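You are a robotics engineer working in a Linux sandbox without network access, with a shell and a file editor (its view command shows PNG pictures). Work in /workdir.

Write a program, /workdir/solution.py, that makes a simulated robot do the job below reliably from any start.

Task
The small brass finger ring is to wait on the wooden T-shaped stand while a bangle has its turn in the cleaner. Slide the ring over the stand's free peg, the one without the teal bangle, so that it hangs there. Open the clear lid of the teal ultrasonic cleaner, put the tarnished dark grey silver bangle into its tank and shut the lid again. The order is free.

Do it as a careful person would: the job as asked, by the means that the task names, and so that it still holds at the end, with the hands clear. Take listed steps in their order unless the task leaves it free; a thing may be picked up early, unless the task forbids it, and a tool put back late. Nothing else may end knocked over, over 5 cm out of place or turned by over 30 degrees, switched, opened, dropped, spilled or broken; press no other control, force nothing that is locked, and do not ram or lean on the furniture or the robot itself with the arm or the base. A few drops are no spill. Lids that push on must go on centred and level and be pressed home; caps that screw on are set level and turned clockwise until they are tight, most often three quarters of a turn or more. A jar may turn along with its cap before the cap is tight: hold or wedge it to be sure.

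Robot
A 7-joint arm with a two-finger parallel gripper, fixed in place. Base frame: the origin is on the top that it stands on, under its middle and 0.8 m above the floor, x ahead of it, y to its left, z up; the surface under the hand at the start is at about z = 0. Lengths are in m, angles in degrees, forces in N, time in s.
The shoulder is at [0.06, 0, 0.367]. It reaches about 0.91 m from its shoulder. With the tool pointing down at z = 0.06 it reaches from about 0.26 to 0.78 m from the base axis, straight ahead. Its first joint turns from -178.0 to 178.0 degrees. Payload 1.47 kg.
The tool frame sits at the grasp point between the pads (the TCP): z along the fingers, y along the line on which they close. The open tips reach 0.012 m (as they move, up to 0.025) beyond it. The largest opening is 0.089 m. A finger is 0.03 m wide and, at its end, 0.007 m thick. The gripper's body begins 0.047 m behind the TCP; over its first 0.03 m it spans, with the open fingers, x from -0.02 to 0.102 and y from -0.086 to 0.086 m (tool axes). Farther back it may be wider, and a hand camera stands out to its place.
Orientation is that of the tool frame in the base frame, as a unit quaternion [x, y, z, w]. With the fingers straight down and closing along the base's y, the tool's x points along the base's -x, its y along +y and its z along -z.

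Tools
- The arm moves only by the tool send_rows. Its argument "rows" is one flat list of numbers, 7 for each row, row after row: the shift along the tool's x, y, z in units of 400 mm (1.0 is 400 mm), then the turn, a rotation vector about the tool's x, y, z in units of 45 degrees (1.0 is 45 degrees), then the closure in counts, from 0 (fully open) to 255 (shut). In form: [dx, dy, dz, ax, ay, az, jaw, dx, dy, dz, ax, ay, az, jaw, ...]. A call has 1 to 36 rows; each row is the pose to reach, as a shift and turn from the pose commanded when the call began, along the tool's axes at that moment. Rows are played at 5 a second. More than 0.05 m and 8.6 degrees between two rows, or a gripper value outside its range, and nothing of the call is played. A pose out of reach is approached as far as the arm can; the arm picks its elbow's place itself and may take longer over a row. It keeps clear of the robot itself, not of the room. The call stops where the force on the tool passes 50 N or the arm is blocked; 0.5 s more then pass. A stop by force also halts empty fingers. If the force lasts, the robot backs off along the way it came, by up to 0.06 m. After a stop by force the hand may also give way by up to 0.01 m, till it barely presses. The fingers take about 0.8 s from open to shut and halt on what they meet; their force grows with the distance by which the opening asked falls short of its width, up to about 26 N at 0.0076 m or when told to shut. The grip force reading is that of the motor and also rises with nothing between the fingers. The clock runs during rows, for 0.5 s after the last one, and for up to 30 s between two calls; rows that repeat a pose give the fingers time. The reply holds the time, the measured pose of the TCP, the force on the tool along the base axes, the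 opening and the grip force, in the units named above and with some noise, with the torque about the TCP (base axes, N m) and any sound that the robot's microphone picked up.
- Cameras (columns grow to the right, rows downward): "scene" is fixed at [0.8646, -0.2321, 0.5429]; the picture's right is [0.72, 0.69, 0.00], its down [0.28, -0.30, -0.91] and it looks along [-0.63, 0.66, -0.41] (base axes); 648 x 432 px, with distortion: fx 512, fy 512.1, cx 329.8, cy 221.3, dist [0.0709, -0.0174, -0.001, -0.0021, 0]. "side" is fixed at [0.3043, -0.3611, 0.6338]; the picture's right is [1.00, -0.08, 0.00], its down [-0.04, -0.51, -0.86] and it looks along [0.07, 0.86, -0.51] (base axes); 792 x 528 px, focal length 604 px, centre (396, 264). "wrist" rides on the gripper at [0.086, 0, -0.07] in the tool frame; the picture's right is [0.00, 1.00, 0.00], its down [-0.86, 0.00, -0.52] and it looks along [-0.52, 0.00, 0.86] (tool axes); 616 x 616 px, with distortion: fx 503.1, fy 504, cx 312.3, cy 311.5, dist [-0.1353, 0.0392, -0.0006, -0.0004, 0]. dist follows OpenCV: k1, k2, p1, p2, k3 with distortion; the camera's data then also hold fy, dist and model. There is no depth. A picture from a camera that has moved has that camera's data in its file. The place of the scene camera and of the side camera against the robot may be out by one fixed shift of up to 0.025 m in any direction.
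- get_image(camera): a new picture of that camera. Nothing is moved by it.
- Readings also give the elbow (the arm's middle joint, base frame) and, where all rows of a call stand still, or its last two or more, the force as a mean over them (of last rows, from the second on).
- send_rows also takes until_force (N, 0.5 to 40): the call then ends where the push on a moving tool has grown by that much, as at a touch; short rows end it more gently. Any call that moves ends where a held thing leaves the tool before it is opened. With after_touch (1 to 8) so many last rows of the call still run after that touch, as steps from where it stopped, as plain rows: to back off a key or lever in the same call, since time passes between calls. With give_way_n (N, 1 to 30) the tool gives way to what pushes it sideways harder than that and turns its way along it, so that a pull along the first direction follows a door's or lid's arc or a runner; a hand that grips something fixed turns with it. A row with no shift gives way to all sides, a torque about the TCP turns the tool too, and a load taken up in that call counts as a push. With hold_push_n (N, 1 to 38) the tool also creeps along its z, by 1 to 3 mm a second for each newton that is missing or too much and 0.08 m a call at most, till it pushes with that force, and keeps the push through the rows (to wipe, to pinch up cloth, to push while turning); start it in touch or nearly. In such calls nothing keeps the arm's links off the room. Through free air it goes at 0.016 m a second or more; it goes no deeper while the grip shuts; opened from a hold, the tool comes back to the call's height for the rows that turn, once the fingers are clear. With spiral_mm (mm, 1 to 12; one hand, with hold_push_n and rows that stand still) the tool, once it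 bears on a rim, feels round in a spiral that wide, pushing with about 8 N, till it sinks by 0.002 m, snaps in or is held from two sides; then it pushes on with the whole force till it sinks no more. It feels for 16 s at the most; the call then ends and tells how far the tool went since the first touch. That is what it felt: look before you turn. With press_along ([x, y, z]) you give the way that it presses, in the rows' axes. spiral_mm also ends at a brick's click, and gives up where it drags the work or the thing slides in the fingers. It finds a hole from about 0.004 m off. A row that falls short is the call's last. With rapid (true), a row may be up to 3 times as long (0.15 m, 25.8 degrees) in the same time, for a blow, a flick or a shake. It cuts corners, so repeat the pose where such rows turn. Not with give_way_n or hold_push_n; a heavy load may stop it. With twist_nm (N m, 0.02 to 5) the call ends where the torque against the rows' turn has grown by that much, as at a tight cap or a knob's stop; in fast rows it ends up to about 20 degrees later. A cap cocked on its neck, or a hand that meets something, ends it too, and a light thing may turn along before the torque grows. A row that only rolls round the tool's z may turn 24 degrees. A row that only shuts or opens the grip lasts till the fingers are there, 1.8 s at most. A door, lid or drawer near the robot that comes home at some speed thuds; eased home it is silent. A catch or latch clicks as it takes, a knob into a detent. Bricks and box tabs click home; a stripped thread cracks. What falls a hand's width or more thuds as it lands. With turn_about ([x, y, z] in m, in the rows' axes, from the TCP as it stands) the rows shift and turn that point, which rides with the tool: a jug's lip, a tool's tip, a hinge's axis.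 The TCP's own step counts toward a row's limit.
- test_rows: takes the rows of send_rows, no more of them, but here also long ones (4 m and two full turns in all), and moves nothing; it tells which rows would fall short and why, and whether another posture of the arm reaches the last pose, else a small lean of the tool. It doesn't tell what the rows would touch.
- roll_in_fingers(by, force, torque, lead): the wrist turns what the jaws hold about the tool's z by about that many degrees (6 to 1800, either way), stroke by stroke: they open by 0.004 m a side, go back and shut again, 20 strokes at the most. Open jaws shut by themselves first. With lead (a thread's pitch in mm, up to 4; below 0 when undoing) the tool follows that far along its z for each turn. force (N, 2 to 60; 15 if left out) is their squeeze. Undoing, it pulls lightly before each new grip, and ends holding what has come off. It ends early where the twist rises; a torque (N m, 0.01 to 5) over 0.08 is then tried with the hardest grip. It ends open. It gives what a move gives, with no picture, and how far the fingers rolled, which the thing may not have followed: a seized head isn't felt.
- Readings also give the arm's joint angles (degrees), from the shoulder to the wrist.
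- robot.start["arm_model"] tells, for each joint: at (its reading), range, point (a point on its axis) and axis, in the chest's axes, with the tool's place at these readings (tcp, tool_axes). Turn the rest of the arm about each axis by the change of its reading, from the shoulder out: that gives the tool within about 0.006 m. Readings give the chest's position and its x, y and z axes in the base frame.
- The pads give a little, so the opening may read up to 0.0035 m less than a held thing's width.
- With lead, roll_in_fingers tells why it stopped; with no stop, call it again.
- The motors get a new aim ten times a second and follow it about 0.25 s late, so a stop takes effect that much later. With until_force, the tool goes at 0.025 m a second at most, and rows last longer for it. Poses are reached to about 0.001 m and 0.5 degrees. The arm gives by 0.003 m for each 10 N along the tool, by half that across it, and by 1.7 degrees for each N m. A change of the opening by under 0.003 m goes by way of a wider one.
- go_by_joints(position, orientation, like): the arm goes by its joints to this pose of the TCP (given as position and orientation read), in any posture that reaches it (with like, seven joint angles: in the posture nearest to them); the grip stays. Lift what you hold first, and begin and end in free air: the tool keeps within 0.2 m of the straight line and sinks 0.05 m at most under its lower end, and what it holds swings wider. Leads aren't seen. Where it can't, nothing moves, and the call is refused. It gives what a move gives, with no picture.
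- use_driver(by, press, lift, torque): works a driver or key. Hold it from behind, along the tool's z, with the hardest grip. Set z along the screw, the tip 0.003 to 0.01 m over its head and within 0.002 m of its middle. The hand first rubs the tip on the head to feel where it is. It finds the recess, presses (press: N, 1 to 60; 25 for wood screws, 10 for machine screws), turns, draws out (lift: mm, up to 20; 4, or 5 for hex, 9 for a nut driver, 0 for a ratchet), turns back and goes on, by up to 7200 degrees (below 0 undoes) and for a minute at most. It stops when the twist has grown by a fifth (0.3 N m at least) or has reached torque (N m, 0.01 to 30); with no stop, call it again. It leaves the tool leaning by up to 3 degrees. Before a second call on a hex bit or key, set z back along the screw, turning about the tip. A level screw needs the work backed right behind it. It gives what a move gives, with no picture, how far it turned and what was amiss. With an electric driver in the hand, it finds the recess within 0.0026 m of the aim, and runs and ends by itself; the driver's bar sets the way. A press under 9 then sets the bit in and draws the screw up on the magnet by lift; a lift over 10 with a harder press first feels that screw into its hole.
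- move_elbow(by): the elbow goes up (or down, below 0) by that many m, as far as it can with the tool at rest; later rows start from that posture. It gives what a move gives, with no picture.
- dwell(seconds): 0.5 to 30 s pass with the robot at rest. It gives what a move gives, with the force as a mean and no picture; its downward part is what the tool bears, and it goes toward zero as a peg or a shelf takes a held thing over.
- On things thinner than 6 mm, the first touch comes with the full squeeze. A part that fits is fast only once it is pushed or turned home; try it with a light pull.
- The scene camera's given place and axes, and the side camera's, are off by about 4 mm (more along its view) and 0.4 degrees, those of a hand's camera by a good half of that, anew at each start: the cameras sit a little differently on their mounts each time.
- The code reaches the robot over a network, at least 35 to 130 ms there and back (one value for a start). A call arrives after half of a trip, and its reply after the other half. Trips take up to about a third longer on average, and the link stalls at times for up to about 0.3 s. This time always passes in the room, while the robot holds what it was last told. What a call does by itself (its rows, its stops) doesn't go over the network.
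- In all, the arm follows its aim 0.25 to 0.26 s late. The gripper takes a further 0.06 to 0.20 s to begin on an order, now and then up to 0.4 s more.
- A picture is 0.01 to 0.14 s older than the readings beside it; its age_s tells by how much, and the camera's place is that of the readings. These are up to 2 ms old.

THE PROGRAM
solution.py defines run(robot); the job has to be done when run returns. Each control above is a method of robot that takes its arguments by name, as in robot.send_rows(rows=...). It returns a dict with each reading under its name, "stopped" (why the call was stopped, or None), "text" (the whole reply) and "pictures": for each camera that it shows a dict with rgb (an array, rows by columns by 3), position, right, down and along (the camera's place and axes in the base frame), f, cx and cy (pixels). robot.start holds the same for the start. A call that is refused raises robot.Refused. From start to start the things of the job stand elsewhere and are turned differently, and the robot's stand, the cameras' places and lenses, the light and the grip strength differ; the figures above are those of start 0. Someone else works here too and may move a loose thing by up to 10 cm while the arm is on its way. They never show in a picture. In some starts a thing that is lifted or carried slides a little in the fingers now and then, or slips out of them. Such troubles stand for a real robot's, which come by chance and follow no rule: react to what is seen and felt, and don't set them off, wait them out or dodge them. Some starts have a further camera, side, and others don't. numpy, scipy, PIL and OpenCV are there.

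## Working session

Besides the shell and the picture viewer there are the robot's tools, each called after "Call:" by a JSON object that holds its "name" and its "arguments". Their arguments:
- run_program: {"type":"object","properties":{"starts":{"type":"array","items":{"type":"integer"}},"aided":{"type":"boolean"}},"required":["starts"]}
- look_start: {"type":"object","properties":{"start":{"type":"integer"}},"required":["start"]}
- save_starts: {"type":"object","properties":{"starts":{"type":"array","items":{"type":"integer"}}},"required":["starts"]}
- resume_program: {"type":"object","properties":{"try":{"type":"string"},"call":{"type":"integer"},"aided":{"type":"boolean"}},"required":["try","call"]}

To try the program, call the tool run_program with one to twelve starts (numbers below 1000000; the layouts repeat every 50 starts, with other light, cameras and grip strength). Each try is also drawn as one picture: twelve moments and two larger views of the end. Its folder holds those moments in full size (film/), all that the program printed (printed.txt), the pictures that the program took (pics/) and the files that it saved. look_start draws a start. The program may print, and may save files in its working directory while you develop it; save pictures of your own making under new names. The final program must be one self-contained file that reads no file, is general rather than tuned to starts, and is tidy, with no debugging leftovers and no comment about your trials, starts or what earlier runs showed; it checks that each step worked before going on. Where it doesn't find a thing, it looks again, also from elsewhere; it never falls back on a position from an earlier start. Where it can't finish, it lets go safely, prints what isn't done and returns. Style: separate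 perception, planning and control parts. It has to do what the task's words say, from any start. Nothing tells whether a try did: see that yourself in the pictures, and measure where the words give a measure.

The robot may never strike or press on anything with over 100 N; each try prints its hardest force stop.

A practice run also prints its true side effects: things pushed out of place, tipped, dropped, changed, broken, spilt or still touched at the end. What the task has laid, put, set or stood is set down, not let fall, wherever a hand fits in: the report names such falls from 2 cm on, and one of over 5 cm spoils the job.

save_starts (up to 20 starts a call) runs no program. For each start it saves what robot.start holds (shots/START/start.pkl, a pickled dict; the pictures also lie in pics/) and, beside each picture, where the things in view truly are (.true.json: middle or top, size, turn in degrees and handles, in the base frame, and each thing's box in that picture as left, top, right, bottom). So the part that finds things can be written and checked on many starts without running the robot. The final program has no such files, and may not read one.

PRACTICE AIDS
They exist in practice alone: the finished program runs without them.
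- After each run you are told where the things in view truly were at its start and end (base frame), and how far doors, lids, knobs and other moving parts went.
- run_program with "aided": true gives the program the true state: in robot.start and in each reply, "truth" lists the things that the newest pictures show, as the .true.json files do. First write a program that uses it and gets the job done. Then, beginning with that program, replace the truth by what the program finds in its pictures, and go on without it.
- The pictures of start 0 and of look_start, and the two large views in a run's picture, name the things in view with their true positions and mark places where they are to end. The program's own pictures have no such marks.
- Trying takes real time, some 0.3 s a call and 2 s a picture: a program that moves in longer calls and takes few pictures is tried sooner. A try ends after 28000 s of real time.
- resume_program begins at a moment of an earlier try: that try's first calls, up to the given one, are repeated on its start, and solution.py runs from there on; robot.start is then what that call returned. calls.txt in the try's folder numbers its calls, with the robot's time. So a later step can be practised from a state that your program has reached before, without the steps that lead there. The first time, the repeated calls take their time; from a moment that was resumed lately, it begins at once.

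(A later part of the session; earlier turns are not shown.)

Call:
{"name": "run_program", "arguments": {"starts": [102,103,105,108,113,116,119,123,126,129,131,133]}}

```text
start 102: the program ran to its end; ended at 439 s after 257 calls; force stops 0; side effects: none; picture: runs/045_start102/film.png
truly, at the start (base frame, m): grimy brass ring middle [0.27, 0.056, 0.002], turned -96.0 degrees; right peg of the stand top [0.397, 0.43, 0.215], turned 0.0 degrees; cleaner's lid middle [0.51, 0.358, 0.095], turned to -0.0 degrees (shut 0.0, open 100.0); grimy silver bangle middle [0.484, 0.05, 0.002], turned 16.0 degrees
truly, at the end (base frame, m): grimy brass ring middle [0.398, 0.427, 0.208], turned -8.0 degrees; right peg of the stand top [0.397, 0.43, 0.215], turned 0.0 degrees; cleaner's lid middle [0.51, 0.358, 0.095], turned to -0.0 degrees (shut 0.0, open 100.0); grimy silver bangle middle [0.509, 0.358, 0.038], turned 32.0 degrees; cleaner's tank top [0.51, 0.36, 0.035], turned 0.0 degrees; ultrasonic cleaner middle [0.51, 0.341, 0.046], turned 0.0 degrees; cleaner's time key middle [0.47, 0.28, 0.035], slid to -0.0 (shut 0.0, open 0.002); cleaner's start key middle [0.55, 0.28, 0.035], slid to -0.0 (shut 0.0, open 0.002); enamelled bangle middle [0.293, 0.444, 0.191], turned 0.0 degrees; display stand middle [0.343, 0.44, 0.114], turned 0.0 degrees; UV lamp middle [0.725, 0.38, 0.036], turned 0.0 degrees; ultrasonic cleaner cord middle [0.512, 0.519, 0.011]; UV lamp's start key middle [0.765, 0.35, 0.073], slid to -0.0 (shut 0.0, open 0.002); ultrasonic cleaner plug middle [0.52, 0.598, 0.08], turned 0.0 degrees; UV lamp's drawer middle [0.725, 0.355, 0.018], slid to 0.0 (shut 0.0, open 0.085); resin bezel pendant middle [0.66, 0.163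, 0.002], turned 0.0 degrees
truly, parts that move: cleaner's lid turns from 0 (shut) to 100 (open) degrees: -0 at the start, -0 to 97.7 on the way, -0 at the end; cleaner's time key slides from 0 (shut) to 2 (open) mm: -0 at the start, -0 to -0 on the way, -0 at the end; cleaner's start key slides from 0 (shut) to 2 (open) mm: -0 at the start, -0 to -0 on the way, -0 at the end; UV lamp's start key slides from 0 (shut) to 2 (open) mm: -0 at the start, -0 to -0 on the way, -0 at the end; UV lamp's drawer slides from 0 (shut) to 85 (open) mm: 0 at the start, 0 to 0 on the way, 0 at the end; earring hook turns from -100 (shut) to 100 (open) degrees: -0 at the start, -0 to -0 on the way, -0 at the end; pliers handle turns from 0 (shut) to 26 (open) degrees: -0 at the start, -0 to -0 on the way, -0 at the end; threaded glass bead turns from -152 (shut) to 168 (open) degrees: -0 at the start, -0 to -0 on the way, -0 at the end
look_from: there is no clear way to where the hand has to go
hang_ring: the ring is not in sight
The job is done.

start 103: the program ran to its end; ended at 304 s after 160 calls; force stops 0; side effects: none; picture: runs/045_start103/film.png
truly, at the start (base frame, m): grimy brass ring middle [0.575, 0.049, 0.002], turned 104.0 degrees; right peg of the stand top [0.397, 0.43, 0.215], turned 0.0 degrees; cleaner's lid middle [0.51, 0.358, 0.095], turned to -0.0 degrees (shut 0.0, open 100.0); grimy silver bangle middle [0.502, -0.023, 0.002], turned -100.0 degrees; ear wire middle [0.361, 0.125, 0.001], turned 64.0 degrees
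truly, at the end (base frame, m): grimy brass ring middle [0.397, 0.427, 0.208], turned -179.0 degrees; right peg of the stand top [0.398, 0.43, 0.215], turned 0.0 degrees; cleaner's lid middle [0.51, 0.358, 0.095], turned to -0.0 degrees (shut 0.0, open 100.0); grimy silver bangle middle [0.51, 0.36, 0.038], turned -69.0 degrees; cleaner's tank top [0.51, 0.36, 0.035], turned 0.0 degrees; ultrasonic cleaner middle [0.51, 0.341, 0.046], turned 0.0 degrees; cleaner's time key middle [0.47, 0.28, 0.035], slid to -0.0 (shut 0.0, open 0.002); cleaner's start key middle [0.55, 0.28, 0.035], slid to -0.0 (shut 0.0, open 0.002); enamelled bangle middle [0.293, 0.444, 0.191], turned 0.0 degrees; display stand middle [0.343, 0.44, 0.114], turned 0.0 degrees; UV lamp middle [0.725, 0.38, 0.036], turned 0.0 degrees; ultrasonic cleaner cord middle [0.512, 0.519, 0.011]; UV lamp's start key middle [0.765, 0.35, 0.073], slid to -0.0 (shut 0.0, open 0.002); ultrasonic cleaner plug middle [0.52, 0.598, 0.08], turned 0.0 degrees; UV lamp's drawer middle [0.725, 0.355, 0.018], slid to 0.0 (shut 0.0, open 0.085); resin bezel pendant middle [0.66, 0.163, 0.002], turned 0.0 degrees
truly, parts that move: cleaner's lid turns from 0 (shut) to 100 (open) degrees: -0 at the start, -0 to 98.2 on the way, -0 at the end; cleaner's time key slides from 0 (shut) to 2 (open) mm: -0 at the start, -0 to -0 on the way, -0 at the end; cleaner's start key slides from 0 (shut) to 2 (open) mm: -0 at the start, -0 to -0 on the way, -0 at the end; UV lamp's start key slides from 0 (shut) to 2 (open) mm: -0 at the start, -0 to -0 on the way, -0 at the end; UV lamp's drawer slides from 0 (shut) to 85 (open) mm: 0 at the start, 0 to 0 on the way, 0 at the end; earring hook turns from -100 (shut) to 100 (open) degrees: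 -0 at the start, -0 to -0 on the way, -0 at the end; top drawer unit drawer slides from 0 (shut) to 455 (open) mm: 0 at the start, 0 to 0 on the way, 0 at the end
The job is done.

start 105: the program ran to its end; ended at 282 s after 151 calls; force stops 0; side effects: none; picture: runs/045_start105/film.png
truly, at the start (base frame, m): grimy brass ring middle [0.58, 0.084, 0.002], turned -144.0 degrees; right peg of the stand top [0.397, 0.43, 0.215], turned 0.0 degrees; cleaner's lid middle [0.51, 0.358, 0.095], turned to -0.0 degrees (shut 0.0, open 100.0); grimy silver bangle middle [0.431, 0.057, 0.002], turned 170.0 degrees; cleaner's tank top [0.51, 0.36, 0.035], turned 0.0 degrees; enamelled bangle middle [0.293, 0.444, 0.191], turned 0.0 degrees; display stand middle [0.343, 0.44, 0.114], turned 0.0 degrees; cleaner's time key middle [0.47, 0.28, 0.035], slid to -0.0 (shut 0.0, open 0.002); ultrasonic cleaner middle [0.51, 0.341, 0.046], turned 0.0 degrees; cleaner's start key middle [0.55, 0.28, 0.035], slid to -0.0 (shut 0.0, open 0.002); small glass bead middle [0.266, 0.332, 0.002], turned -21.0 degrees
truly, at the end (base frame, m): grimy brass ring middle [0.397, 0.426, 0.208], turned -174.0 degrees; right peg of the stand top [0.397, 0.43, 0.215], turned 0.0 degrees; cleaner's lid middle [0.51, 0.358, 0.095], turned to -0.0 degrees (shut 0.0, open 100.0); grimy silver bangle middle [0.51, 0.36, 0.038], turned -175.0 degrees; cleaner's tank top [0.51, 0.36, 0.035], turned 0.0 degrees; ultrasonic cleaner middle [0.51, 0.341, 0.046], turned 0.0 degrees; cleaner's time key middle [0.47, 0.28, 0.035], slid to -0.0 (shut 0.0, open 0.002); cleaner's start key middle [0.55, 0.28, 0.035], slid to -0.0 (shut 0.0, open 0.002); enamelled bangle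 middle [0.293, 0.444, 0.191], turned 0.0 degrees; display stand middle [0.343, 0.44, 0.114], turned 0.0 degrees; UV lamp middle [0.725, 0.38, 0.036], turned 0.0 degrees; ultrasonic cleaner cord middle [0.512, 0.519, 0.011]; UV lamp's start key middle [0.765, 0.35, 0.073], slid to -0.0 (shut 0.0, open 0.002); ultrasonic cleaner plug middle [0.52, 0.598, 0.08], turned 0.0 degrees; UV lamp's drawer middle [0.725, 0.355, 0.018], slid to 0.0 (shut 0.0, open 0.085); resin bezel pendant middle [0.66, 0.163, 0.002], turned 0.0 degrees
truly, parts that move: cleaner's lid turns from 0 (shut) to 100 (open) degrees: -0 at the start, -0 to 98.6 on the way, -0 at the end; cleaner's time key slides from 0 (shut) to 2 (open) mm: -0 at the start, -0 to -0 on the way, -0 at the end; cleaner's start key slides from 0 (shut) to 2 (open) mm: -0 at the start, -0 to -0 on the way, -0 at the end; earring hook turns from -100 (shut) to 100 (open) degrees: -0 at the start, -0 to -0 on the way, -0 at the end; UV lamp's start key slides from 0 (shut) to 2 (open) mm: -0 at the start, -0 to -0 on the way, -0 at the end; UV lamp's drawer slides from 0 (shut) to 85 (open) mm: 0 at the start, 0 to 0 on the way, 0 at the end; polisher's switch turns from -10 (shut) to 10 (open) degrees: -10 at the start, -10 to -10 on the way, -10 at the end
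The job is done.

start 108: the program ran to its end; ended at 305 s after 152 calls; force stops 0; side effects: none; picture: runs/045_start108/film.png
truly, at the start (base frame, m): grimy brass ring middle [0.439, 0.167, 0.002], turned 11.0 degrees; right peg of the stand top [0.397, 0.43, 0.215], turned 0.0 degrees; cleaner's lid middle [0.51, 0.358, 0.095], turned to -0.0 degrees (shut 0.0, open 100.0); grimy silver bangle middle [0.589, 0.096, 0.002], turned 92.0 degrees; cleaner's tank top [0.51, 0.36, 0.035], turned 0.0 degrees; enamelled bangle middle [0.293, 0.444, 0.191], turned 0.0 degrees; display stand middle [0.343, 0.44, 0.114], turned 0.0 degrees; cleaner's time key middle [0.47, 0.28, 0.035], slid to -0.0 (shut 0.0, open 0.002)
truly, at the end (base frame, m): grimy brass ring middle [0.397, 0.428, 0.208], turned -1.0 degrees; right peg of the stand top [0.398, 0.43, 0.215], turned 0.0 degrees; cleaner's lid middle [0.51, 0.358, 0.095], turned to -0.0 degrees (shut 0.0, open 100.0); grimy silver bangle middle [0.51, 0.36, 0.038], turned 107.0 degrees; cleaner's tank top [0.51, 0.36, 0.035], turned 0.0 degrees; ultrasonic cleaner middle [0.51, 0.341, 0.046], turned 0.0 degrees; cleaner's start key middle [0.55, 0.28, 0.035], slid to -0.0 (shut 0.0, open 0.002); cleaner's time key middle [0.47, 0.28, 0.035], slid to -0.0 (shut 0.0, open 0.002); enamelled bangle middle [0.293, 0.444, 0.191], turned 0.0 degrees; display stand middle [0.343, 0.44, 0.114], turned 0.0 degrees; UV lamp middle [0.725, 0.38, 0.036], turned 0.0 degrees; ultrasonic cleaner cord middle [0.512, 0.519, 0.011]; UV lamp's start key middle [0.765, 0.35, 0.073], slid to -0.0 (shut 0.0, open 0.002); UV lamp's drawer middle [0.725, 0.355, 0.018], slid to 0.0 (shut 0.0, open 0.085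); ultrasonic cleaner plug middle [0.52, 0.598, 0.08], turned 0.0 degrees; resin bezel pendant middle [0.66, 0.163, 0.002], turned 0.0 degrees
truly, parts that move: cleaner's lid turns from 0 (shut) to 100 (open) degrees: -0 at the start, -0 to 97.6 on the way, -0 at the end; cleaner's time key slides from 0 (shut) to 2 (open) mm: -0 at the start, -0 to -0 on the way, -0 at the end; cleaner's start key slides from 0 (shut) to 2 (open) mm: -0 at the start, -0 to -0 on the way, -0 at the end; earring hook turns from -100 (shut) to 100 (open) degrees: -0 at the start, -0 to -0 on the way, -0 at the end; UV lamp's start key slides from 0 (shut) to 2 (open) mm: -0 at the start, -0 to -0 on the way, -0 at the end; UV lamp's drawer slides from 0 (shut) to 85 (open) mm: 0 at the start, 0 to 0 on the way, 0 at the end
The job is done.

start 113: the program ran to its end; ended at 270 s after 150 calls; force stops 0; side effects: none; picture: runs/045_start113/film.png
truly, at the start (base frame, m): grimy brass ring middle [0.578, 0.102, 0.002], turned -11.0 degrees; right peg of the stand top [0.397, 0.43, 0.215], turned 0.0 degrees; cleaner's lid middle [0.51, 0.358, 0.095], turned to -0.0 degrees (shut 0.0, open 100.0); grimy silver bangle middle [0.498, 0.145, 0.002], turned -174.0 degrees; cleaner's tank top [0.51, 0.36, 0.035], turned 0.0 degrees; enamelled bangle middle [0.293, 0.444, 0.191], turned 0.0 degrees; display stand middle [0.343, 0.44, 0.114], turned 0.0 degrees; amber resin bead middle [0.194, 0.436, 0.012], turned 0.0 degrees; ear wire middle [0.262, 0.426, 0.001], turned -143.0 degrees; whole cowrie shell middle [0.209, 0.403, 0.005], turned -89.0 degrees; ear wire middle [0.239, 0.407, 0.001], turned -129.0 degrees; small wooden bead middle [0.245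, 0.392, 0.002], turned -152.0 degrees; pliers handle middle [0.166, 0.447, 0.01], turned to -0.0 degrees (shut 0.0, open 26.0); ground-open cowrie shell middle [0.191, 0.404, 0.005], turned -96.0 degrees; ground-open cowrie shell middle [0.202, 0.383, 0.006], turned -30.0 degrees; ear wire middle [0.175, 0.439, 0.003], turned -79.0 degrees
truly, at the end (base frame, m): grimy brass ring middle [0.397, 0.425, 0.208], turned 1.0 degrees; right peg of the stand top [0.398, 0.43, 0.215], turned 0.0 degrees; cleaner's lid middle [0.51, 0.358, 0.095], turned to -0.0 degrees (shut 0.0, open 100.0); grimy silver bangle middle [0.509, 0.36, 0.038], turned 126.0 degrees; cleaner's tank top [0.51, 0.36, 0.035], turned 0.0 degrees; ultrasonic cleaner middle [0.51, 0.341, 0.046], turned 0.0 degrees; cleaner's time key middle [0.47, 0.28, 0.035], slid to -0.0 (shut 0.0, open 0.002); cleaner's start key middle [0.55, 0.28, 0.035], slid to -0.0 (shut 0.0, open 0.002); enamelled bangle middle [0.293, 0.444, 0.191], turned 0.0 degrees; display stand middle [0.343, 0.44, 0.114], turned 0.0 degrees; UV lamp middle [0.725, 0.38, 0.036], turned 0.0 degrees; ultrasonic cleaner cord middle [0.512, 0.519, 0.011]; UV lamp's start key middle [0.765, 0.35, 0.073], slid to -0.0 (shut 0.0, open 0.002); ultrasonic cleaner plug middle [0.52, 0.598, 0.08], turned 0.0 degrees; UV lamp's drawer middle [0.725, 0.355, 0.018], slid to 0.0 (shut 0.0, open 0.085); resin bezel pendant middle [0.66, 0.163, 0.002], turned 0.0 degrees
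truly, parts that move: cleaner's lid turns from 0 (shut) to 100 (open) degrees: -0 at the start, -0 to 98.3 on the way, -0 at the end; pliers handle turns from 0 (shut) to 26 (open) degrees: -0 at the start, -0 to -0 on the way, -0 at the end; cleaner's time key slides from 0 (shut) to 2 (open) mm: -0 at the start, -0 to -0 on the way, -0 at the end; cleaner's start key slides from 0 (shut) to 2 (open) mm: -0 at the start, -0 to -0 on the way, -0 at the end; UV lamp's start key slides from 0 (shut) to 2 (open) mm: -0 at the start, -0 to -0 on the way, -0 at the end; UV lamp's drawer slides from 0 (shut) to 85 (open) mm: 0 at the start, 0 to 0 on the way, 0 at the end; earring hook turns from -100 (shut) to 100 (open) degrees: -0 at the start, -0 to -0 on the way, -0 at the end; polisher's switch turns from -10 (shut) to 10 (open) degrees: -10 at the start, -10 to -10 on the way, -10 at the end
The job is done.

start 116: the program ran to its end; ended at 281 s after 156 calls; force stops 0; side effects: none; picture: runs/045_start116/film.png
truly, at the start (base frame, m): grimy brass ring middle [0.321, 0.061, 0.002], turned 156.0 degrees; right peg of the stand top [0.447, 0.43, 0.215], turned 0.0 degrees; cleaner's lid middle [0.56, 0.358, 0.095], turned to -0.0 degrees (shut 0.0, open 100.0); grimy silver bangle middle [0.649, 0.055, 0.002], turned -55.0 degrees; cleaner's tank top [0.56, 0.36, 0.035], turned 0.0 degrees; enamelled bangle middle [0.343, 0.444, 0.191], turned 0.0 degrees; findings dish middle [0.34, 0.16, 0.014], turned 0.0 degrees; ear wire middle [0.411, 0.125, 0.001], turned 64.0 degrees; small glass bead middle [0.286, 0.166, 0.002], turned 168.0 degrees; small wooden bead middle [0.269, 0.152, 0.002], turned -113.0 degrees; small wooden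 bead middle [0.267, 0.167, 0.002], turned 80.0 degrees; small wooden bead middle [0.306, 0.227, 0.002], turned 155.0 degrees; ear wire middle [0.285, 0.227, 0.001], turned -140.0 degrees; cleaner's time key middle [0.52, 0.28, 0.035], slid to -0.0 (shut 0.0, open 0.002); silver thread spool middle [0.209, 0.187, 0.012], turned -178.0 degrees; small wooden bead middle [0.289, 0.253, 0.002], turned 104.0 degrees
truly, at the end (base frame, m): grimy brass ring middle [0.448, 0.425, 0.208], turned -176.0 degrees; right peg of the stand top [0.448, 0.43, 0.215], turned 0.0 degrees; cleaner's lid middle [0.56, 0.358, 0.095], turned to -0.0 degrees (shut 0.0, open 100.0); grimy silver bangle middle [0.562, 0.361, 0.038], turned -27.0 degrees; ultrasonic cleaner middle [0.56, 0.341, 0.046], turned 0.0 degrees; cleaner's time key middle [0.52, 0.28, 0.035], slid to -0.0 (shut 0.0, open 0.002); cleaner's start key middle [0.6, 0.28, 0.035], slid to -0.0 (shut 0.0, open 0.002); enamelled bangle middle [0.343, 0.444, 0.191], turned 0.0 degrees; display stand middle [0.393, 0.44, 0.114], turned 0.0 degrees; UV lamp middle [0.775, 0.38, 0.036], turned 0.0 degrees; ultrasonic cleaner cord middle [0.562, 0.519, 0.011]; UV lamp's start key middle [0.815, 0.35, 0.073], slid to -0.0 (shut 0.0, open 0.002); ultrasonic cleaner plug middle [0.57, 0.598, 0.08], turned 0.0 degrees; UV lamp's drawer middle [0.775, 0.355, 0.018], slid to 0.0 (shut 0.0, open 0.085); resin bezel pendant middle [0.71, 0.163, 0.002], turned 0.0 degrees; resin bezel pendant middle [0.755, 0.163, 0.002], turned 0.0 degrees
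truly, parts that move: cleaner's lid turns from 0 (shut) to 100 (open) degrees: -0 at the start, -0 to 98.9 on the way, -0 at the end; cleaner's time key slides from 0 (shut) to 2 (open) mm: -0 at the start, -0 to -0 on the way, -0 at the end; cleaner's start key slides from 0 (shut) to 2 (open) mm: -0 at the start, -0 to -0 on the way, -0 at the end; earring hook turns from -100 (shut) to 100 (open) degrees: -0 at the start, -0 to -0 on the way, -0 at the end; UV lamp's start key slides from 0 (shut) to 2 (open) mm: -0 at the start, -0 to -0 on the way, -0 at the end; UV lamp's drawer slides from 0 (shut) to 85 (open) mm: 0 at the start, 0 to 0 on the way, 0 at the end; organiser lid turns from 0 (shut) to 178 (open) degrees: -0 at the start, -0 to -0 on the way, -0 at the end
load_bangle: stopped in row 12: the held thing left the tool; the commanded pose is now the measured one
check_hold: the bangle slipped out of the fingers
The job is done.

start 119: the program ran to its end; ended at 656 s after 385 calls; force stops 0; side effects: none; picture: runs/045_start119/film.png
truly, at the start (base frame, m): grimy brass ring middle [0.592, 0.028, 0.002], turned -172.0 degrees; right peg of the stand top [0.497, 0.43, 0.215], turned 0.0 degrees; cleaner's lid middle [0.61, 0.358, 0.095], turned to -0.0 degrees (shut 0.0, open 100.0); grimy silver bangle middle [0.679, 0.161, 0.002], turned -31.0 degrees; cleaner's tank top [0.61, 0.36, 0.035], turned 0.0 degrees; findings dish middle [0.39, 0.16, 0.014], turned 0.0 degrees; small wooden bead middle [0.319, 0.152, 0.002], turned -113.0 degrees; small glass bead middle [0.336, 0.166, 0.002], turned 168.0 degrees; small wooden bead middle [0.317, 0.167, 0.002], turned 80.0 degrees; ear wire middle [0.291, 0.147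, 0.001], turned 98.0 degrees; silver thread spool middle [0.259, 0.187, 0.012], turned -178.0 degrees; small wooden bead middle [0.356, 0.227, 0.002], turned 155.0 degrees; ear wire middle [0.335, 0.227, 0.001], turned -140.0 degrees; wire hoop middle [0.296, 0.214, 0.0], turned 138.0 degrees; wire hoop middle [0.284, 0.213, 0.001], turned -80.0 degrees; wire hoop middle [0.304, 0.228, 0.002], turned -160.0 degrees
truly, at the end (base frame, m): grimy brass ring middle [0.497, 0.426, 0.208], turned 179.0 degrees; right peg of the stand top [0.498, 0.43, 0.215], turned 0.0 degrees; cleaner's lid middle [0.61, 0.358, 0.095], turned to -0.0 degrees (shut 0.0, open 100.0); grimy silver bangle middle [0.609, 0.361, 0.038], turned -37.0 degrees; cleaner's tank top [0.61, 0.36, 0.035], turned 0.0 degrees; ultrasonic cleaner middle [0.61, 0.341, 0.046], turned 0.0 degrees; cleaner's start key middle [0.65, 0.28, 0.035], slid to -0.0 (shut 0.0, open 0.002); cleaner's time key middle [0.57, 0.28, 0.035], slid to -0.0 (shut 0.0, open 0.002); enamelled bangle middle [0.393, 0.444, 0.191], turned 0.0 degrees; display stand middle [0.443, 0.44, 0.114], turned 0.0 degrees; UV lamp middle [0.825, 0.38, 0.036], turned 0.0 degrees; ultrasonic cleaner cord middle [0.612, 0.519, 0.011]; UV lamp's start key middle [0.865, 0.35, 0.073], slid to -0.0 (shut 0.0, open 0.002); ultrasonic cleaner plug middle [0.62, 0.598, 0.08], turned 0.0 degrees; UV lamp's drawer middle [0.825, 0.355, 0.018], slid to 0.0 (shut 0.0, open 0.085); resin bezel pendant middle [0.76, 0.163, 0.002], turned 0.0 degrees
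truly, parts that move: cleaner's lid turns from 0 (shut) to 100 (open) degrees: -0 at the start, -0 to 98.7 on the way, -0 at the end; cleaner's time key slides from 0 (shut) to 2 (open) mm: -0 at the start, -0 to -0 on the way, -0 at the end; earring hook turns from -100 (shut) to 100 (open) degrees: -0 at the start, -0 to -0 on the way, -0 at the end; cleaner's start key slides from 0 (shut) to 2 (open) mm: -0 at the start, -0 to -0 on the way, -0 at the end; UV lamp's start key slides from 0 (shut) to 2 (open) mm: -0 at the start, -0 to -0 on the way, -0 at the end; UV lamp's drawer slides from 0 (shut) to 85 (open) mm: 0 at the start, 0 to 0 on the way, 0 at the end; polisher's switch turns from -10 (shut) to 10 (open) degrees: -10 at the start, -10 to -10 on the way, -10 at the end; top drawer unit drawer slides from 0 (shut) to 455 (open) mm: 0 at the start, 0 to 0 on the way, 0 at the end
ring_hangs: there is no clear way to where the hand has to go
hang_ring: there is no clear way to where the hand has to go
ring_hangs: there is no clear way to where the hand has to go
hang_ring: there is no clear way to where the hand has to go
ring_hangs: there is no clear way to where the hand has to go
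hang_ring: there is no clear way to where the hand has to go
ring_hangs: there is no clear way to where the hand has to go
hang_ring: there is no clear way to where the hand has to go
ring_hangs: there is no clear way to where the hand has to go
hang_ring: there is no clear way to where the hand has to go
ring_hangs: there is no clear way to where the hand has to go
hang_ring: there is no clear way to where the hand has to go
ring_hangs: there is no clear way to where the hand has to go
hang_ring: there is no clear way to where the hand has to go
ring_hangs: there is no clear way to where the hand has to go
load_bangle: stopped in row 5: the held thing left the tool; the commanded pose is now the measured one
check_hold: the bangle slipped out of the fingers
look_from: there is no clear way to where the hand has to go
pick: the ring is not in sight
look_from: there is no clear way to where the hand has to go
hang_ring: the ring is not in sight
The job is done.

start 123: the program ran to its end; ended at 334 s after 191 calls; force stops 0; side effects: none; picture: runs/045_start123/film.png
truly, at the start (base frame, m): grimy brass ring middle [0.548, 0.115, 0.002], turned -68.0 degrees; right peg of the stand top [0.497, 0.43, 0.215], turned 0.0 degrees; cleaner's lid middle [0.61, 0.358, 0.095], turned to -0.0 degrees (shut 0.0, open 100.0); grimy silver bangle middle [0.754, 0.082, 0.002], turned 129.0 degrees; cleaner's tank top [0.61, 0.36, 0.035], turned 0.0 degrees; enamelled bangle middle [0.393, 0.444, 0.191], turned 0.0 degrees
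truly, at the end (base frame, m): grimy brass ring middle [0.498, 0.429, 0.208], turned -2.0 degrees; right peg of the stand top [0.498, 0.43, 0.215], turned 0.0 degrees; cleaner's lid middle [0.61, 0.358, 0.095], turned to -0.0 degrees (shut 0.0, open 100.0); grimy silver bangle middle [0.61, 0.361, 0.038], turned 144.0 degrees; cleaner's tank top [0.61, 0.36, 0.035], turned 0.0 degrees; ultrasonic cleaner middle [0.61, 0.341, 0.046], turned 0.0 degrees; cleaner's start key middle [0.65, 0.28, 0.035], slid to -0.0 (shut 0.0, open 0.002); cleaner's time key middle [0.57, 0.28, 0.035], slid to -0.0 (shut 0.0, open 0.002); enamelled bangle middle [0.393, 0.444, 0.191], turned 0.0 degrees; display stand middle [0.443, 0.44, 0.114], turned 0.0 degrees; UV lamp middle [0.825, 0.38, 0.036], turned 0.0 degrees; ultrasonic cleaner cord middle [0.612, 0.519, 0.011]; UV lamp's start key middle [0.865, 0.35, 0.073], slid to -0.0 (shut 0.0, open 0.002); UV lamp's drawer middle [0.825, 0.355, 0.018], slid to 0.0 (shut 0.0, open 0.085); ultrasonic cleaner plug middle [0.62, 0.598, 0.08], turned 0.0 degrees; resin bezel pendant middle [0.76, 0.163, 0.002], turned 0.0 degrees
truly, parts that move: cleaner's lid turns from 0 (shut) to 100 (open) degrees: -0 at the start, -0 to 98 on the way, -0 at the end; cleaner's time key slides from 0 (shut) to 2 (open) mm: -0 at the start, -0 to -0 on the way, -0 at the end; earring hook turns from -100 (shut) to 100 (open) degrees: -0 at the start, -0 to -0 on the way, -0 at the end; cleaner's start key slides from 0 (shut) to 2 (open) mm: -0 at the start, -0 to -0 on the way, -0 at the end; UV lamp's start key slides from 0 (shut) to 2 (open) mm: -0 at the start, -0 to -0 on the way, -0 at the end; UV lamp's drawer slides from 0 (shut) to 85 (open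) mm: 0 at the start, 0 to 0 on the way, 0 at the end; polisher's switch turns from -10 (shut) to 10 (open) degrees: -10 at the start, -10 to -10 on the way, -10 at the end
hang_ring: stopped in row 6: the held thing left the tool; the commanded pose is now the measured one
check_hold: the ring slipped out of the fingers
The job is done.

start 126: the program ran to its end; ended at 278 s after 153 calls; force stops 0; side effects: none; picture: runs/045_start126/film.png
truly, at the start (base frame, m): grimy brass ring middle [0.644, 0.174, 0.002], turned 92.0 degrees; right peg of the stand top [0.497, 0.43, 0.215], turned 0.0 degrees; cleaner's lid middle [0.61, 0.358, 0.095], turned to -0.0 degrees (shut 0.0, open 100.0); grimy silver bangle middle [0.685, 0.112, 0.002], turned -141.0 degrees; cleaner's tank top [0.61, 0.36, 0.035], turned 0.0 degrees; enamelled bangle middle [0.393, 0.444, 0.191], turned 0.0 degrees; cleaner's time key middle [0.57, 0.28, 0.035], slid to -0.0 (shut 0.0, open 0.002); display stand middle [0.443, 0.44, 0.114], turned 0.0 degrees
truly, at the end (base frame, m): grimy brass ring middle [0.497, 0.431, 0.208], turned 174.0 degrees; right peg of the stand top [0.497, 0.43, 0.215], turned 0.0 degrees; cleaner's lid middle [0.61, 0.358, 0.095], turned to -0.0 degrees (shut 0.0, open 100.0); grimy silver bangle middle [0.608, 0.36, 0.038], turned -126.0 degrees; cleaner's tank top [0.61, 0.36, 0.035], turned 0.0 degrees; ultrasonic cleaner middle [0.61, 0.341, 0.046], turned 0.0 degrees; cleaner's start key middle [0.65, 0.28, 0.035], slid to -0.0 (shut 0.0, open 0.002); cleaner's time key middle [0.57, 0.28, 0.035], slid to -0.0 (shut 0.0, open 0.002); enamelled bangle middle [0.393, 0.444, 0.191], turned 0.0 degrees; display stand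 middle [0.443, 0.44, 0.114], turned 0.0 degrees; UV lamp middle [0.825, 0.38, 0.036], turned 0.0 degrees; UV lamp's start key middle [0.865, 0.35, 0.073], slid to -0.0 (shut 0.0, open 0.002); ultrasonic cleaner cord middle [0.612, 0.519, 0.011]; UV lamp's drawer middle [0.825, 0.355, 0.018], slid to 0.0 (shut 0.0, open 0.085); ultrasonic cleaner plug middle [0.62, 0.598, 0.08], turned 0.0 degrees; resin bezel pendant middle [0.76, 0.163, 0.002], turned 0.0 degrees
truly, parts that move: cleaner's lid turns from 0 (shut) to 100 (open) degrees: -0 at the start, -0 to 97.7 on the way, -0 at the end; cleaner's time key slides from 0 (shut) to 2 (open) mm: -0 at the start, -0 to -0 on the way, -0 at the end; earring hook turns from -100 (shut) to 100 (open) degrees: -0 at the start, -0 to -0 on the way, -0 at the end; cleaner's start key slides from 0 (shut) to 2 (open) mm: -0 at the start, -0 to -0 on the way, -0 at the end; UV lamp's start key slides from 0 (shut) to 2 (open) mm: -0 at the start, -0 to -0 on the way, -0 at the end; UV lamp's drawer slides from 0 (shut) to 85 (open) mm: 0 at the start, 0 to 0 on the way, 0 at the end; polisher's switch turns from -10 (shut) to 10 (open) degrees: -10 at the start, -10 to -10 on the way, -10 at the end; top drawer unit drawer slides from 0 (shut) to 455 (open) mm: 0 at the start, 0 to 0 on the way, 0 at the end
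The job is done.

start 129: the program ran to its end; ended at 769 s after 382 calls; force stops 0; side effects: none; picture: runs/045_start129/film.png
truly, at the start (base frame, m): grimy brass ring middle [0.408, 0.074, 0.002], turned -157.0 degrees; right peg of the stand top [0.447, 0.43, 0.215], turned 0.0 degrees; cleaner's lid middle [0.56, 0.358, 0.095], turned to -0.0 degrees (shut 0.0, open 100.0); grimy silver bangle middle [0.539, 0.079, 0.002], turned 121.0 degrees; cleaner's tank top [0.56, 0.36, 0.035], turned 0.0 degrees; ear wire middle [0.411, 0.125, 0.001], turned 64.0 degrees; cleaner's time key middle [0.52, 0.28, 0.035], slid to -0.0 (shut 0.0, open 0.002); findings dish middle [0.34, 0.16, 0.014], turned 0.0 degrees; cleaner's start key middle [0.6, 0.28, 0.035], slid to -0.0 (shut 0.0, open 0.002); enamelled bangle middle [0.343, 0.444, 0.191], turned 0.0 degrees; resin bezel pendant middle [0.71, 0.163, 0.002], turned 0.0 degrees; ultrasonic cleaner middle [0.56, 0.341, 0.046], turned 0.0 degrees
truly, at the end (base frame, m): grimy brass ring middle [0.448, 0.427, 0.208], turned -2.0 degrees; right peg of the stand top [0.448, 0.43, 0.215], turned 0.0 degrees; cleaner's lid middle [0.558, 0.357, 0.095], turned to -0.0 degrees (shut 0.0, open 100.0); grimy silver bangle middle [0.561, 0.36, 0.038], turned 136.0 degrees; cleaner's tank top [0.558, 0.359, 0.035], turned 0.0 degrees; ultrasonic cleaner middle [0.558, 0.34, 0.046], turned 0.0 degrees; cleaner's time key middle [0.518, 0.279, 0.035], slid to -0.0 (shut 0.0, open 0.002); cleaner's start key middle [0.598, 0.279, 0.035], slid to -0.0 (shut 0.0, open 0.002); enamelled bangle middle [0.343, 0.444, 0.191], turned 0.0 degrees; display stand middle [0.393, 0.44, 0.114], turned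 0.0 degrees; UV lamp middle [0.775, 0.38, 0.036], turned 0.0 degrees; ultrasonic cleaner cord middle [0.561, 0.519, 0.011]; UV lamp's start key middle [0.815, 0.35, 0.073], slid to -0.0 (shut 0.0, open 0.002); ultrasonic cleaner plug middle [0.57, 0.598, 0.08], turned 0.0 degrees; UV lamp's drawer middle [0.775, 0.355, 0.018], slid to 0.0 (shut 0.0, open 0.085); resin bezel pendant middle [0.71, 0.163, 0.002], turned 0.0 degrees
truly, parts that move: cleaner's lid turns from 0 (shut) to 100 (open) degrees: -0 at the start, -0 to 98.9 on the way, -0 at the end; cleaner's time key slides from 0 (shut) to 2 (open) mm: -0 at the start, -0 to -0 on the way, -0 at the end; cleaner's start key slides from 0 (shut) to 2 (open) mm: -0 at the start, -0 to -0 on the way, -0 at the end; earring hook turns from -100 (shut) to 100 (open) degrees: -0 at the start, -0 to -0 on the way, -0 at the end; UV lamp's start key slides from 0 (shut) to 2 (open) mm: -0 at the start, -0 to -0 on the way, -0 at the end; UV lamp's drawer slides from 0 (shut) to 85 (open) mm: 0 at the start, 0 to 0 on the way, 0 at the end
hang_ring: the ring slipped out of the fingers
hang_ring: the ring lies where the hand cannot get at it
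hang_ring: the ring is no longer where it was seen
hang_ring: the ring is no longer where it was seen
The job is done.

start 131: the program ran to its end; ended at 433 s after 248 calls; force stops 0; side effects: none; picture: runs/045_start131/film.png
truly, at the start (base frame, m): grimy brass ring middle [0.563, 0.097, 0.002], turned -1.0 degrees; right peg of the stand top [0.447, 0.43, 0.215], turned 0.0 degrees; cleaner's lid middle [0.56, 0.358, 0.095], turned to -0.0 degrees (shut 0.0, open 100.0); grimy silver bangle middle [0.389, 0.021, 0.002], turned -106.0 degrees; cleaner's tank top [0.56, 0.36, 0.035], turned 0.0 degrees; findings dish middle [0.34, 0.16, 0.014], turned 0.0 degrees; ear wire middle [0.411, 0.125, 0.001], turned 64.0 degrees; small glass bead middle [0.286, 0.166, 0.002], turned 168.0 degrees; small wooden bead middle [0.269, 0.152, 0.002], turned -113.0 degrees; small wooden bead middle [0.267, 0.167, 0.002], turned 80.0 degrees; small wooden bead middle [0.306, 0.227, 0.002], turned 155.0 degrees; silver thread spool middle [0.209, 0.187, 0.012], turned -178.0 degrees; ear wire middle [0.285, 0.227, 0.001], turned -140.0 degrees; wire hoop middle [0.254, 0.228, 0.002], turned -160.0 degrees; wire hoop middle [0.251, 0.228, 0.001], turned -165.0 degrees; small wooden bead middle [0.289, 0.253, 0.002], turned 104.0 degrees
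truly, at the end (base frame, m): grimy brass ring middle [0.447, 0.427, 0.208], turned -1.0 degrees; right peg of the stand top [0.448, 0.43, 0.215], turned 0.0 degrees; cleaner's lid middle [0.56, 0.358, 0.095], turned to -0.0 degrees (shut 0.0, open 100.0); grimy silver bangle middle [0.56, 0.36, 0.038], turned -97.0 degrees; cleaner's tank top [0.56, 0.36, 0.035], turned 0.0 degrees; ultrasonic cleaner middle [0.56, 0.341, 0.046], turned 0.0 degrees; cleaner's time key middle [0.52, 0.28, 0.035], slid to -0.0 (shut 0.0, open 0.002); cleaner's start key middle [0.6, 0.28, 0.035], slid to -0.0 (shut 0.0, open 0.002); enamelled bangle middle [0.343, 0.444, 0.191], turned 0.0 degrees; display stand middle [0.393, 0.44, 0.114], turned 0.0 degrees; UV lamp middle [0.775, 0.38, 0.036], turned 0.0 degrees; ultrasonic cleaner cord middle [0.562, 0.519, 0.011]; UV lamp's start key middle [0.815, 0.35, 0.073], slid to -0.0 (shut 0.0, open 0.002); ultrasonic cleaner plug middle [0.57, 0.598, 0.08], turned 0.0 degrees; UV lamp's drawer middle [0.775, 0.355, 0.018], slid to 0.0 (shut 0.0, open 0.085); resin bezel pendant middle [0.71, 0.163, 0.002], turned 0.0 degrees
truly, parts that move: cleaner's lid turns from 0 (shut) to 100 (open) degrees: -0 at the start, -0 to 97.8 on the way, -0 at the end; cleaner's time key slides from 0 (shut) to 2 (open) mm: -0 at the start, -0 to -0 on the way, -0 at the end; cleaner's start key slides from 0 (shut) to 2 (open) mm: -0 at the start, -0 to -0 on the way, -0 at the end; earring hook turns from -100 (shut) to 100 (open) degrees: -0 at the start, -0 to -0 on the way, -0 at the end; UV lamp's start key slides from 0 (shut) to 2 (open) mm: -0 at the start, -0 to -0 on the way, -0 at the end; UV lamp's drawer slides from 0 (shut) to 85 (open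) mm: 0 at the start, 0 to 0 on the way, 0 at the end; pliers handle turns from 0 (shut) to 26 (open) degrees: -0 at the start, -0 to -0 on the way, -0 at the end
hang_ring: stopped in row 4: the held thing left the tool; the commanded pose is now the measured one
check_hold: the ring slipped out of the fingers
load_bangle: stopped in row 5: the held thing left the tool; the commanded pose is now the measured one
check_hold: the bangle slipped out of the fingers
load_bangle: stopped in row 13: the held thing left the tool; the commanded pose is now the measured one
check_hold: the bangle slipped out of the fingers
The job is done.

start 133: the program ran to its end; ended at 269 s after 150 calls; force stops 0; side effects: none; picture: runs/045_start133/film.png
truly, at the start (base frame, m): grimy brass ring middle [0.683, 0.11, 0.002], turned -58.0 degrees; right peg of the stand top [0.447, 0.43, 0.215], turned 0.0 degrees; cleaner's lid middle [0.56, 0.358, 0.095], turned to -0.0 degrees (shut 0.0, open 100.0); grimy silver bangle middle [0.561, 0.044, 0.002], turned 98.0 degrees; cleaner's tank top [0.56, 0.36, 0.035], turned 0.0 degrees; enamelled bangle middle [0.343, 0.444, 0.191], turned 0.0 degrees; display stand middle [0.393, 0.44, 0.114], turned 0.0 degrees; amber resin bead middle [0.244, 0.436, 0.012], turned 0.0 degrees; whole cowrie shell middle [0.259, 0.403, 0.005], turned -89.0 degrees; ground-open cowrie shell middle [0.252, 0.383, 0.006], turned -30.0 degrees; ground-open cowrie shell middle [0.241, 0.404, 0.005], turned -96.0 degrees; pliers handle middle [0.216, 0.447, 0.01], turned to -0.0 degrees (shut 0.0, open 26.0); small wooden bead middle [0.295, 0.392, 0.002], turned -152.0 degrees; spiral bead middle [0.211, 0.394, 0.006],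 turned -3.0 degrees; small wooden bead middle [0.256, 0.359, 0.002], turned 0.0 degrees; small wooden bead middle [0.252, 0.362, 0.002], turned 0.0 degrees
truly, at the end (base frame, m): grimy brass ring middle [0.447, 0.426, 0.208], turned -4.0 degrees; right peg of the stand top [0.447, 0.43, 0.215], turned 0.0 degrees; cleaner's lid middle [0.56, 0.358, 0.095], turned to -0.0 degrees (shut 0.0, open 100.0); grimy silver bangle middle [0.561, 0.359, 0.038], turned 113.0 degrees; cleaner's tank top [0.56, 0.36, 0.035], turned 0.0 degrees; ultrasonic cleaner middle [0.56, 0.341, 0.046], turned 0.0 degrees; cleaner's start key middle [0.6, 0.28, 0.035], slid to -0.0 (shut 0.0, open 0.002); cleaner's time key middle [0.52, 0.28, 0.035], slid to -0.0 (shut 0.0, open 0.002); enamelled bangle middle [0.343, 0.444, 0.191], turned 0.0 degrees; display stand middle [0.393, 0.44, 0.114], turned 0.0 degrees; UV lamp middle [0.775, 0.38, 0.036], turned 0.0 degrees; ultrasonic cleaner cord middle [0.562, 0.519, 0.011]; UV lamp's start key middle [0.815, 0.35, 0.073], slid to -0.0 (shut 0.0, open 0.002); UV lamp's drawer middle [0.775, 0.355, 0.018], slid to 0.0 (shut 0.0, open 0.085); ultrasonic cleaner plug middle [0.57, 0.598, 0.08], turned 0.0 degrees; resin bezel pendant middle [0.71, 0.163, 0.002], turned 0.0 degrees
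truly, parts that move: cleaner's lid turns from 0 (shut) to 100 (open) degrees: -0 at the start, -0 to 97.5 on the way, -0 at the end; pliers handle turns from 0 (shut) to 26 (open) degrees: -0 at the start, -0 to -0 on the way, -0 at the end; earring hook turns from -100 (shut) to 100 (open) degrees: -0 at the start, -0 to -0 on the way, -0 at the end; cleaner's time key slides from 0 (shut) to 2 (open) mm: -0 at the start, -0 to -0 on the way, -0 at the end; cleaner's start key slides from 0 (shut) to 2 (open) mm: -0 at the start, -0 to -0 on the way, -0 at the end; UV lamp's start key slides from 0 (shut) to 2 (open) mm: -0 at the start, -0 to -0 on the way, -0 at the end; UV lamp's drawer slides from 0 (shut) to 85 (open) mm: 0 at the start, 0 to 0 on the way, 0 at the end; polisher's switch turns from -10 (shut) to 10 (open) degrees: -10 at the start, -10 to -10 on the way, -10 at the end
The job is done.
```

```bash
cd /workdir; grep -v trim runs/045_start119/dev.txt | grep -n "" | sed -n '/ring on peg/,+14p' | cut -c1-200 | head -40; echo ......; grep -v trim runs/045_start119/dev.txt | grep -E "travel|refused|==|clear way|sight" | tail -60 | cut -c1-170 | uniq -c | head -30
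```

```text
41:  ring on peg [ -0.4 -16.8  -4.4] support 0.97 390
42:ring_hangs: there is no clear way to where the hand has to go
43:hang_ring: there is no clear way to where the hand has to go
44:ring_hangs: there is no clear way to where the hand has to go
45:hang_ring: there is no clear way to where the hand has to go
46:ring_hangs: there is no clear way to where the hand has to go
47:hang_ring: there is no clear way to where the hand has to go
48:ring_hangs: there is no clear way to where the hand has to go
49:hang_ring: there is no clear way to where the hand has to go
50:ring_hangs: there is no clear way to where the hand has to go
51:hang_ring: there is no clear way to where the hand has to go
52:ring_hangs: there is no clear way to where the hand has to go
53:hang_ring: there is no clear way to where the hand has to go
54:ring_hangs: there is no clear way to where the hand has to go
55:hang_ring: there is no clear way to where the hand has to go
......
      1     travel [ 339.5 -279.7  411.2] [-179.9  -40.1  -45. ] [-45. -44.  -0. 157.   0.  27.  -0.] legs 2
      1     travel [339.6 279.6 411.2] [-179.9  -40.1   45. ] [ 45. -44.  -0. 157.   0.  27.  -0.] legs 2
      1     travel [ 162.2 -382.   411.2] [-179.9  -40.1  -75. ] [-75. -44.  -0. 157.   0.  27.  -0.] legs 3
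      1    [refused] go_by_joints it found no way there; nothing moved
      1     travel [ 162.2 -382.   411.2] [-179.9  -40.1  -75. ] [-75. -44.  -0. 157.   0.  27.  -0.] legs 1
      1    [refused] go_by_joints it found no way there; nothing moved
      1     travel [ 162.2 -382.   411.2] [-179.9  -40.1  -75. ] [-75. -44.  -0. 157.   0.  27.  -0.] legs 2
      1    [refused] go_by_joints it found no way there; nothing moved
      1 look_from: there is no clear way to where the hand has to go
      1     travel [162.3 382.  411.2] [-179.9  -40.1   75. ] [ 75. -44.  -0. 157.   0.  27.  -0.] legs 3
      1     travel [683.5  96.5 194.4] [-179.9  -31.1    8.8] [  9.  27.   0. 118.   0.   4.  -1.] legs 2
      1     travel [733.9  25.  182. ] [-179.9    3.9  -81.2] [ 1. 50. -0. 66.  4. 64. 80.] legs 2
      1     travel [579.7 214.5 194.4] [-179.9  -31.1  -71.5] [ 36.  32.  -4.  98. -32.  63. 123.] legs 1
      1     travel [616.8 103.1 182. ] [-179.9    3.9  -71.5] [  9.  28.  -0. 103.   5.  49.  77.] legs 1
      1     travel [452.4 140.3 194.4] [-179.9  -31.1  -75.7] [ 34.  10.  -1. 131. -36.  56. 133.] legs 1
      1     travel [481.5  26.5 182. ] [-179.9    3.9  -75.7] [  2.   5.  -0. 137.   6.  38.  73.] legs 2
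      1     travel [466.6  -8.7 194.4] [-179.9  -31.1  -96.7] [ 13.   8.  -1. 133. -36.  56. 134.] legs 2
      1     travel [ 452.9 -125.4  182. ] [-179.9    3.9  -96.7] [-19.   4.  -0. 139.   6.  38.  73.] legs 2
      1     travel [600.7 -84.5 194.4] [-179.9  -31.1 -102.9] [  5.  30.  -4. 102. -33.  62. 124.] legs 1
      1     travel [ 574.4 -198.9  182. ] [-179.9    3.9 -102.9] [-22.  26.  -0. 107.   5.  47.  77.] legs 1
      1     travel [683.1 -44.7 194.4] [-179.9  -31.1   -4.1] [ -4.  26.   0. 120.   1.   3.  -1.] legs 2
      1     travel [ 716.3 -125.7  182. ] [-179.9    3.9  -94.1] [-12.  49.  -0.  69.   5.  63.  80.] legs 2
      1 pick: the ring is not in sight
      1 == open_lid
      1     travel [612.1 327.2 237.9] [-179.9  -13.1  -59. ] [ 37.  39.  -2.  77. -13.  65.  99.] legs 1
      1     travel [610.2 210.5 194.8] [-100.     0.     0.1] [ -8.  46.   6.  99.  79.  80. -54.] legs 4
      1     travel [611.9 326.7 237.8] [-179.9  -13.1  -59. ] [ 37.  39.  -2.  77. -13.  65.  99.] legs 2
      1 == hang_ring
      1     travel [447.  310.1 261.4] [-176.   -70.1   86.4] [  15.   10.    1.  136.   91.   65. -143.] legs 5
      1     travel [594.2 -11.3 194.4] [-179.9  -31.1   93. ] [ -15.   28.    3.  105.   33.   61. -125.] legs 1
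```

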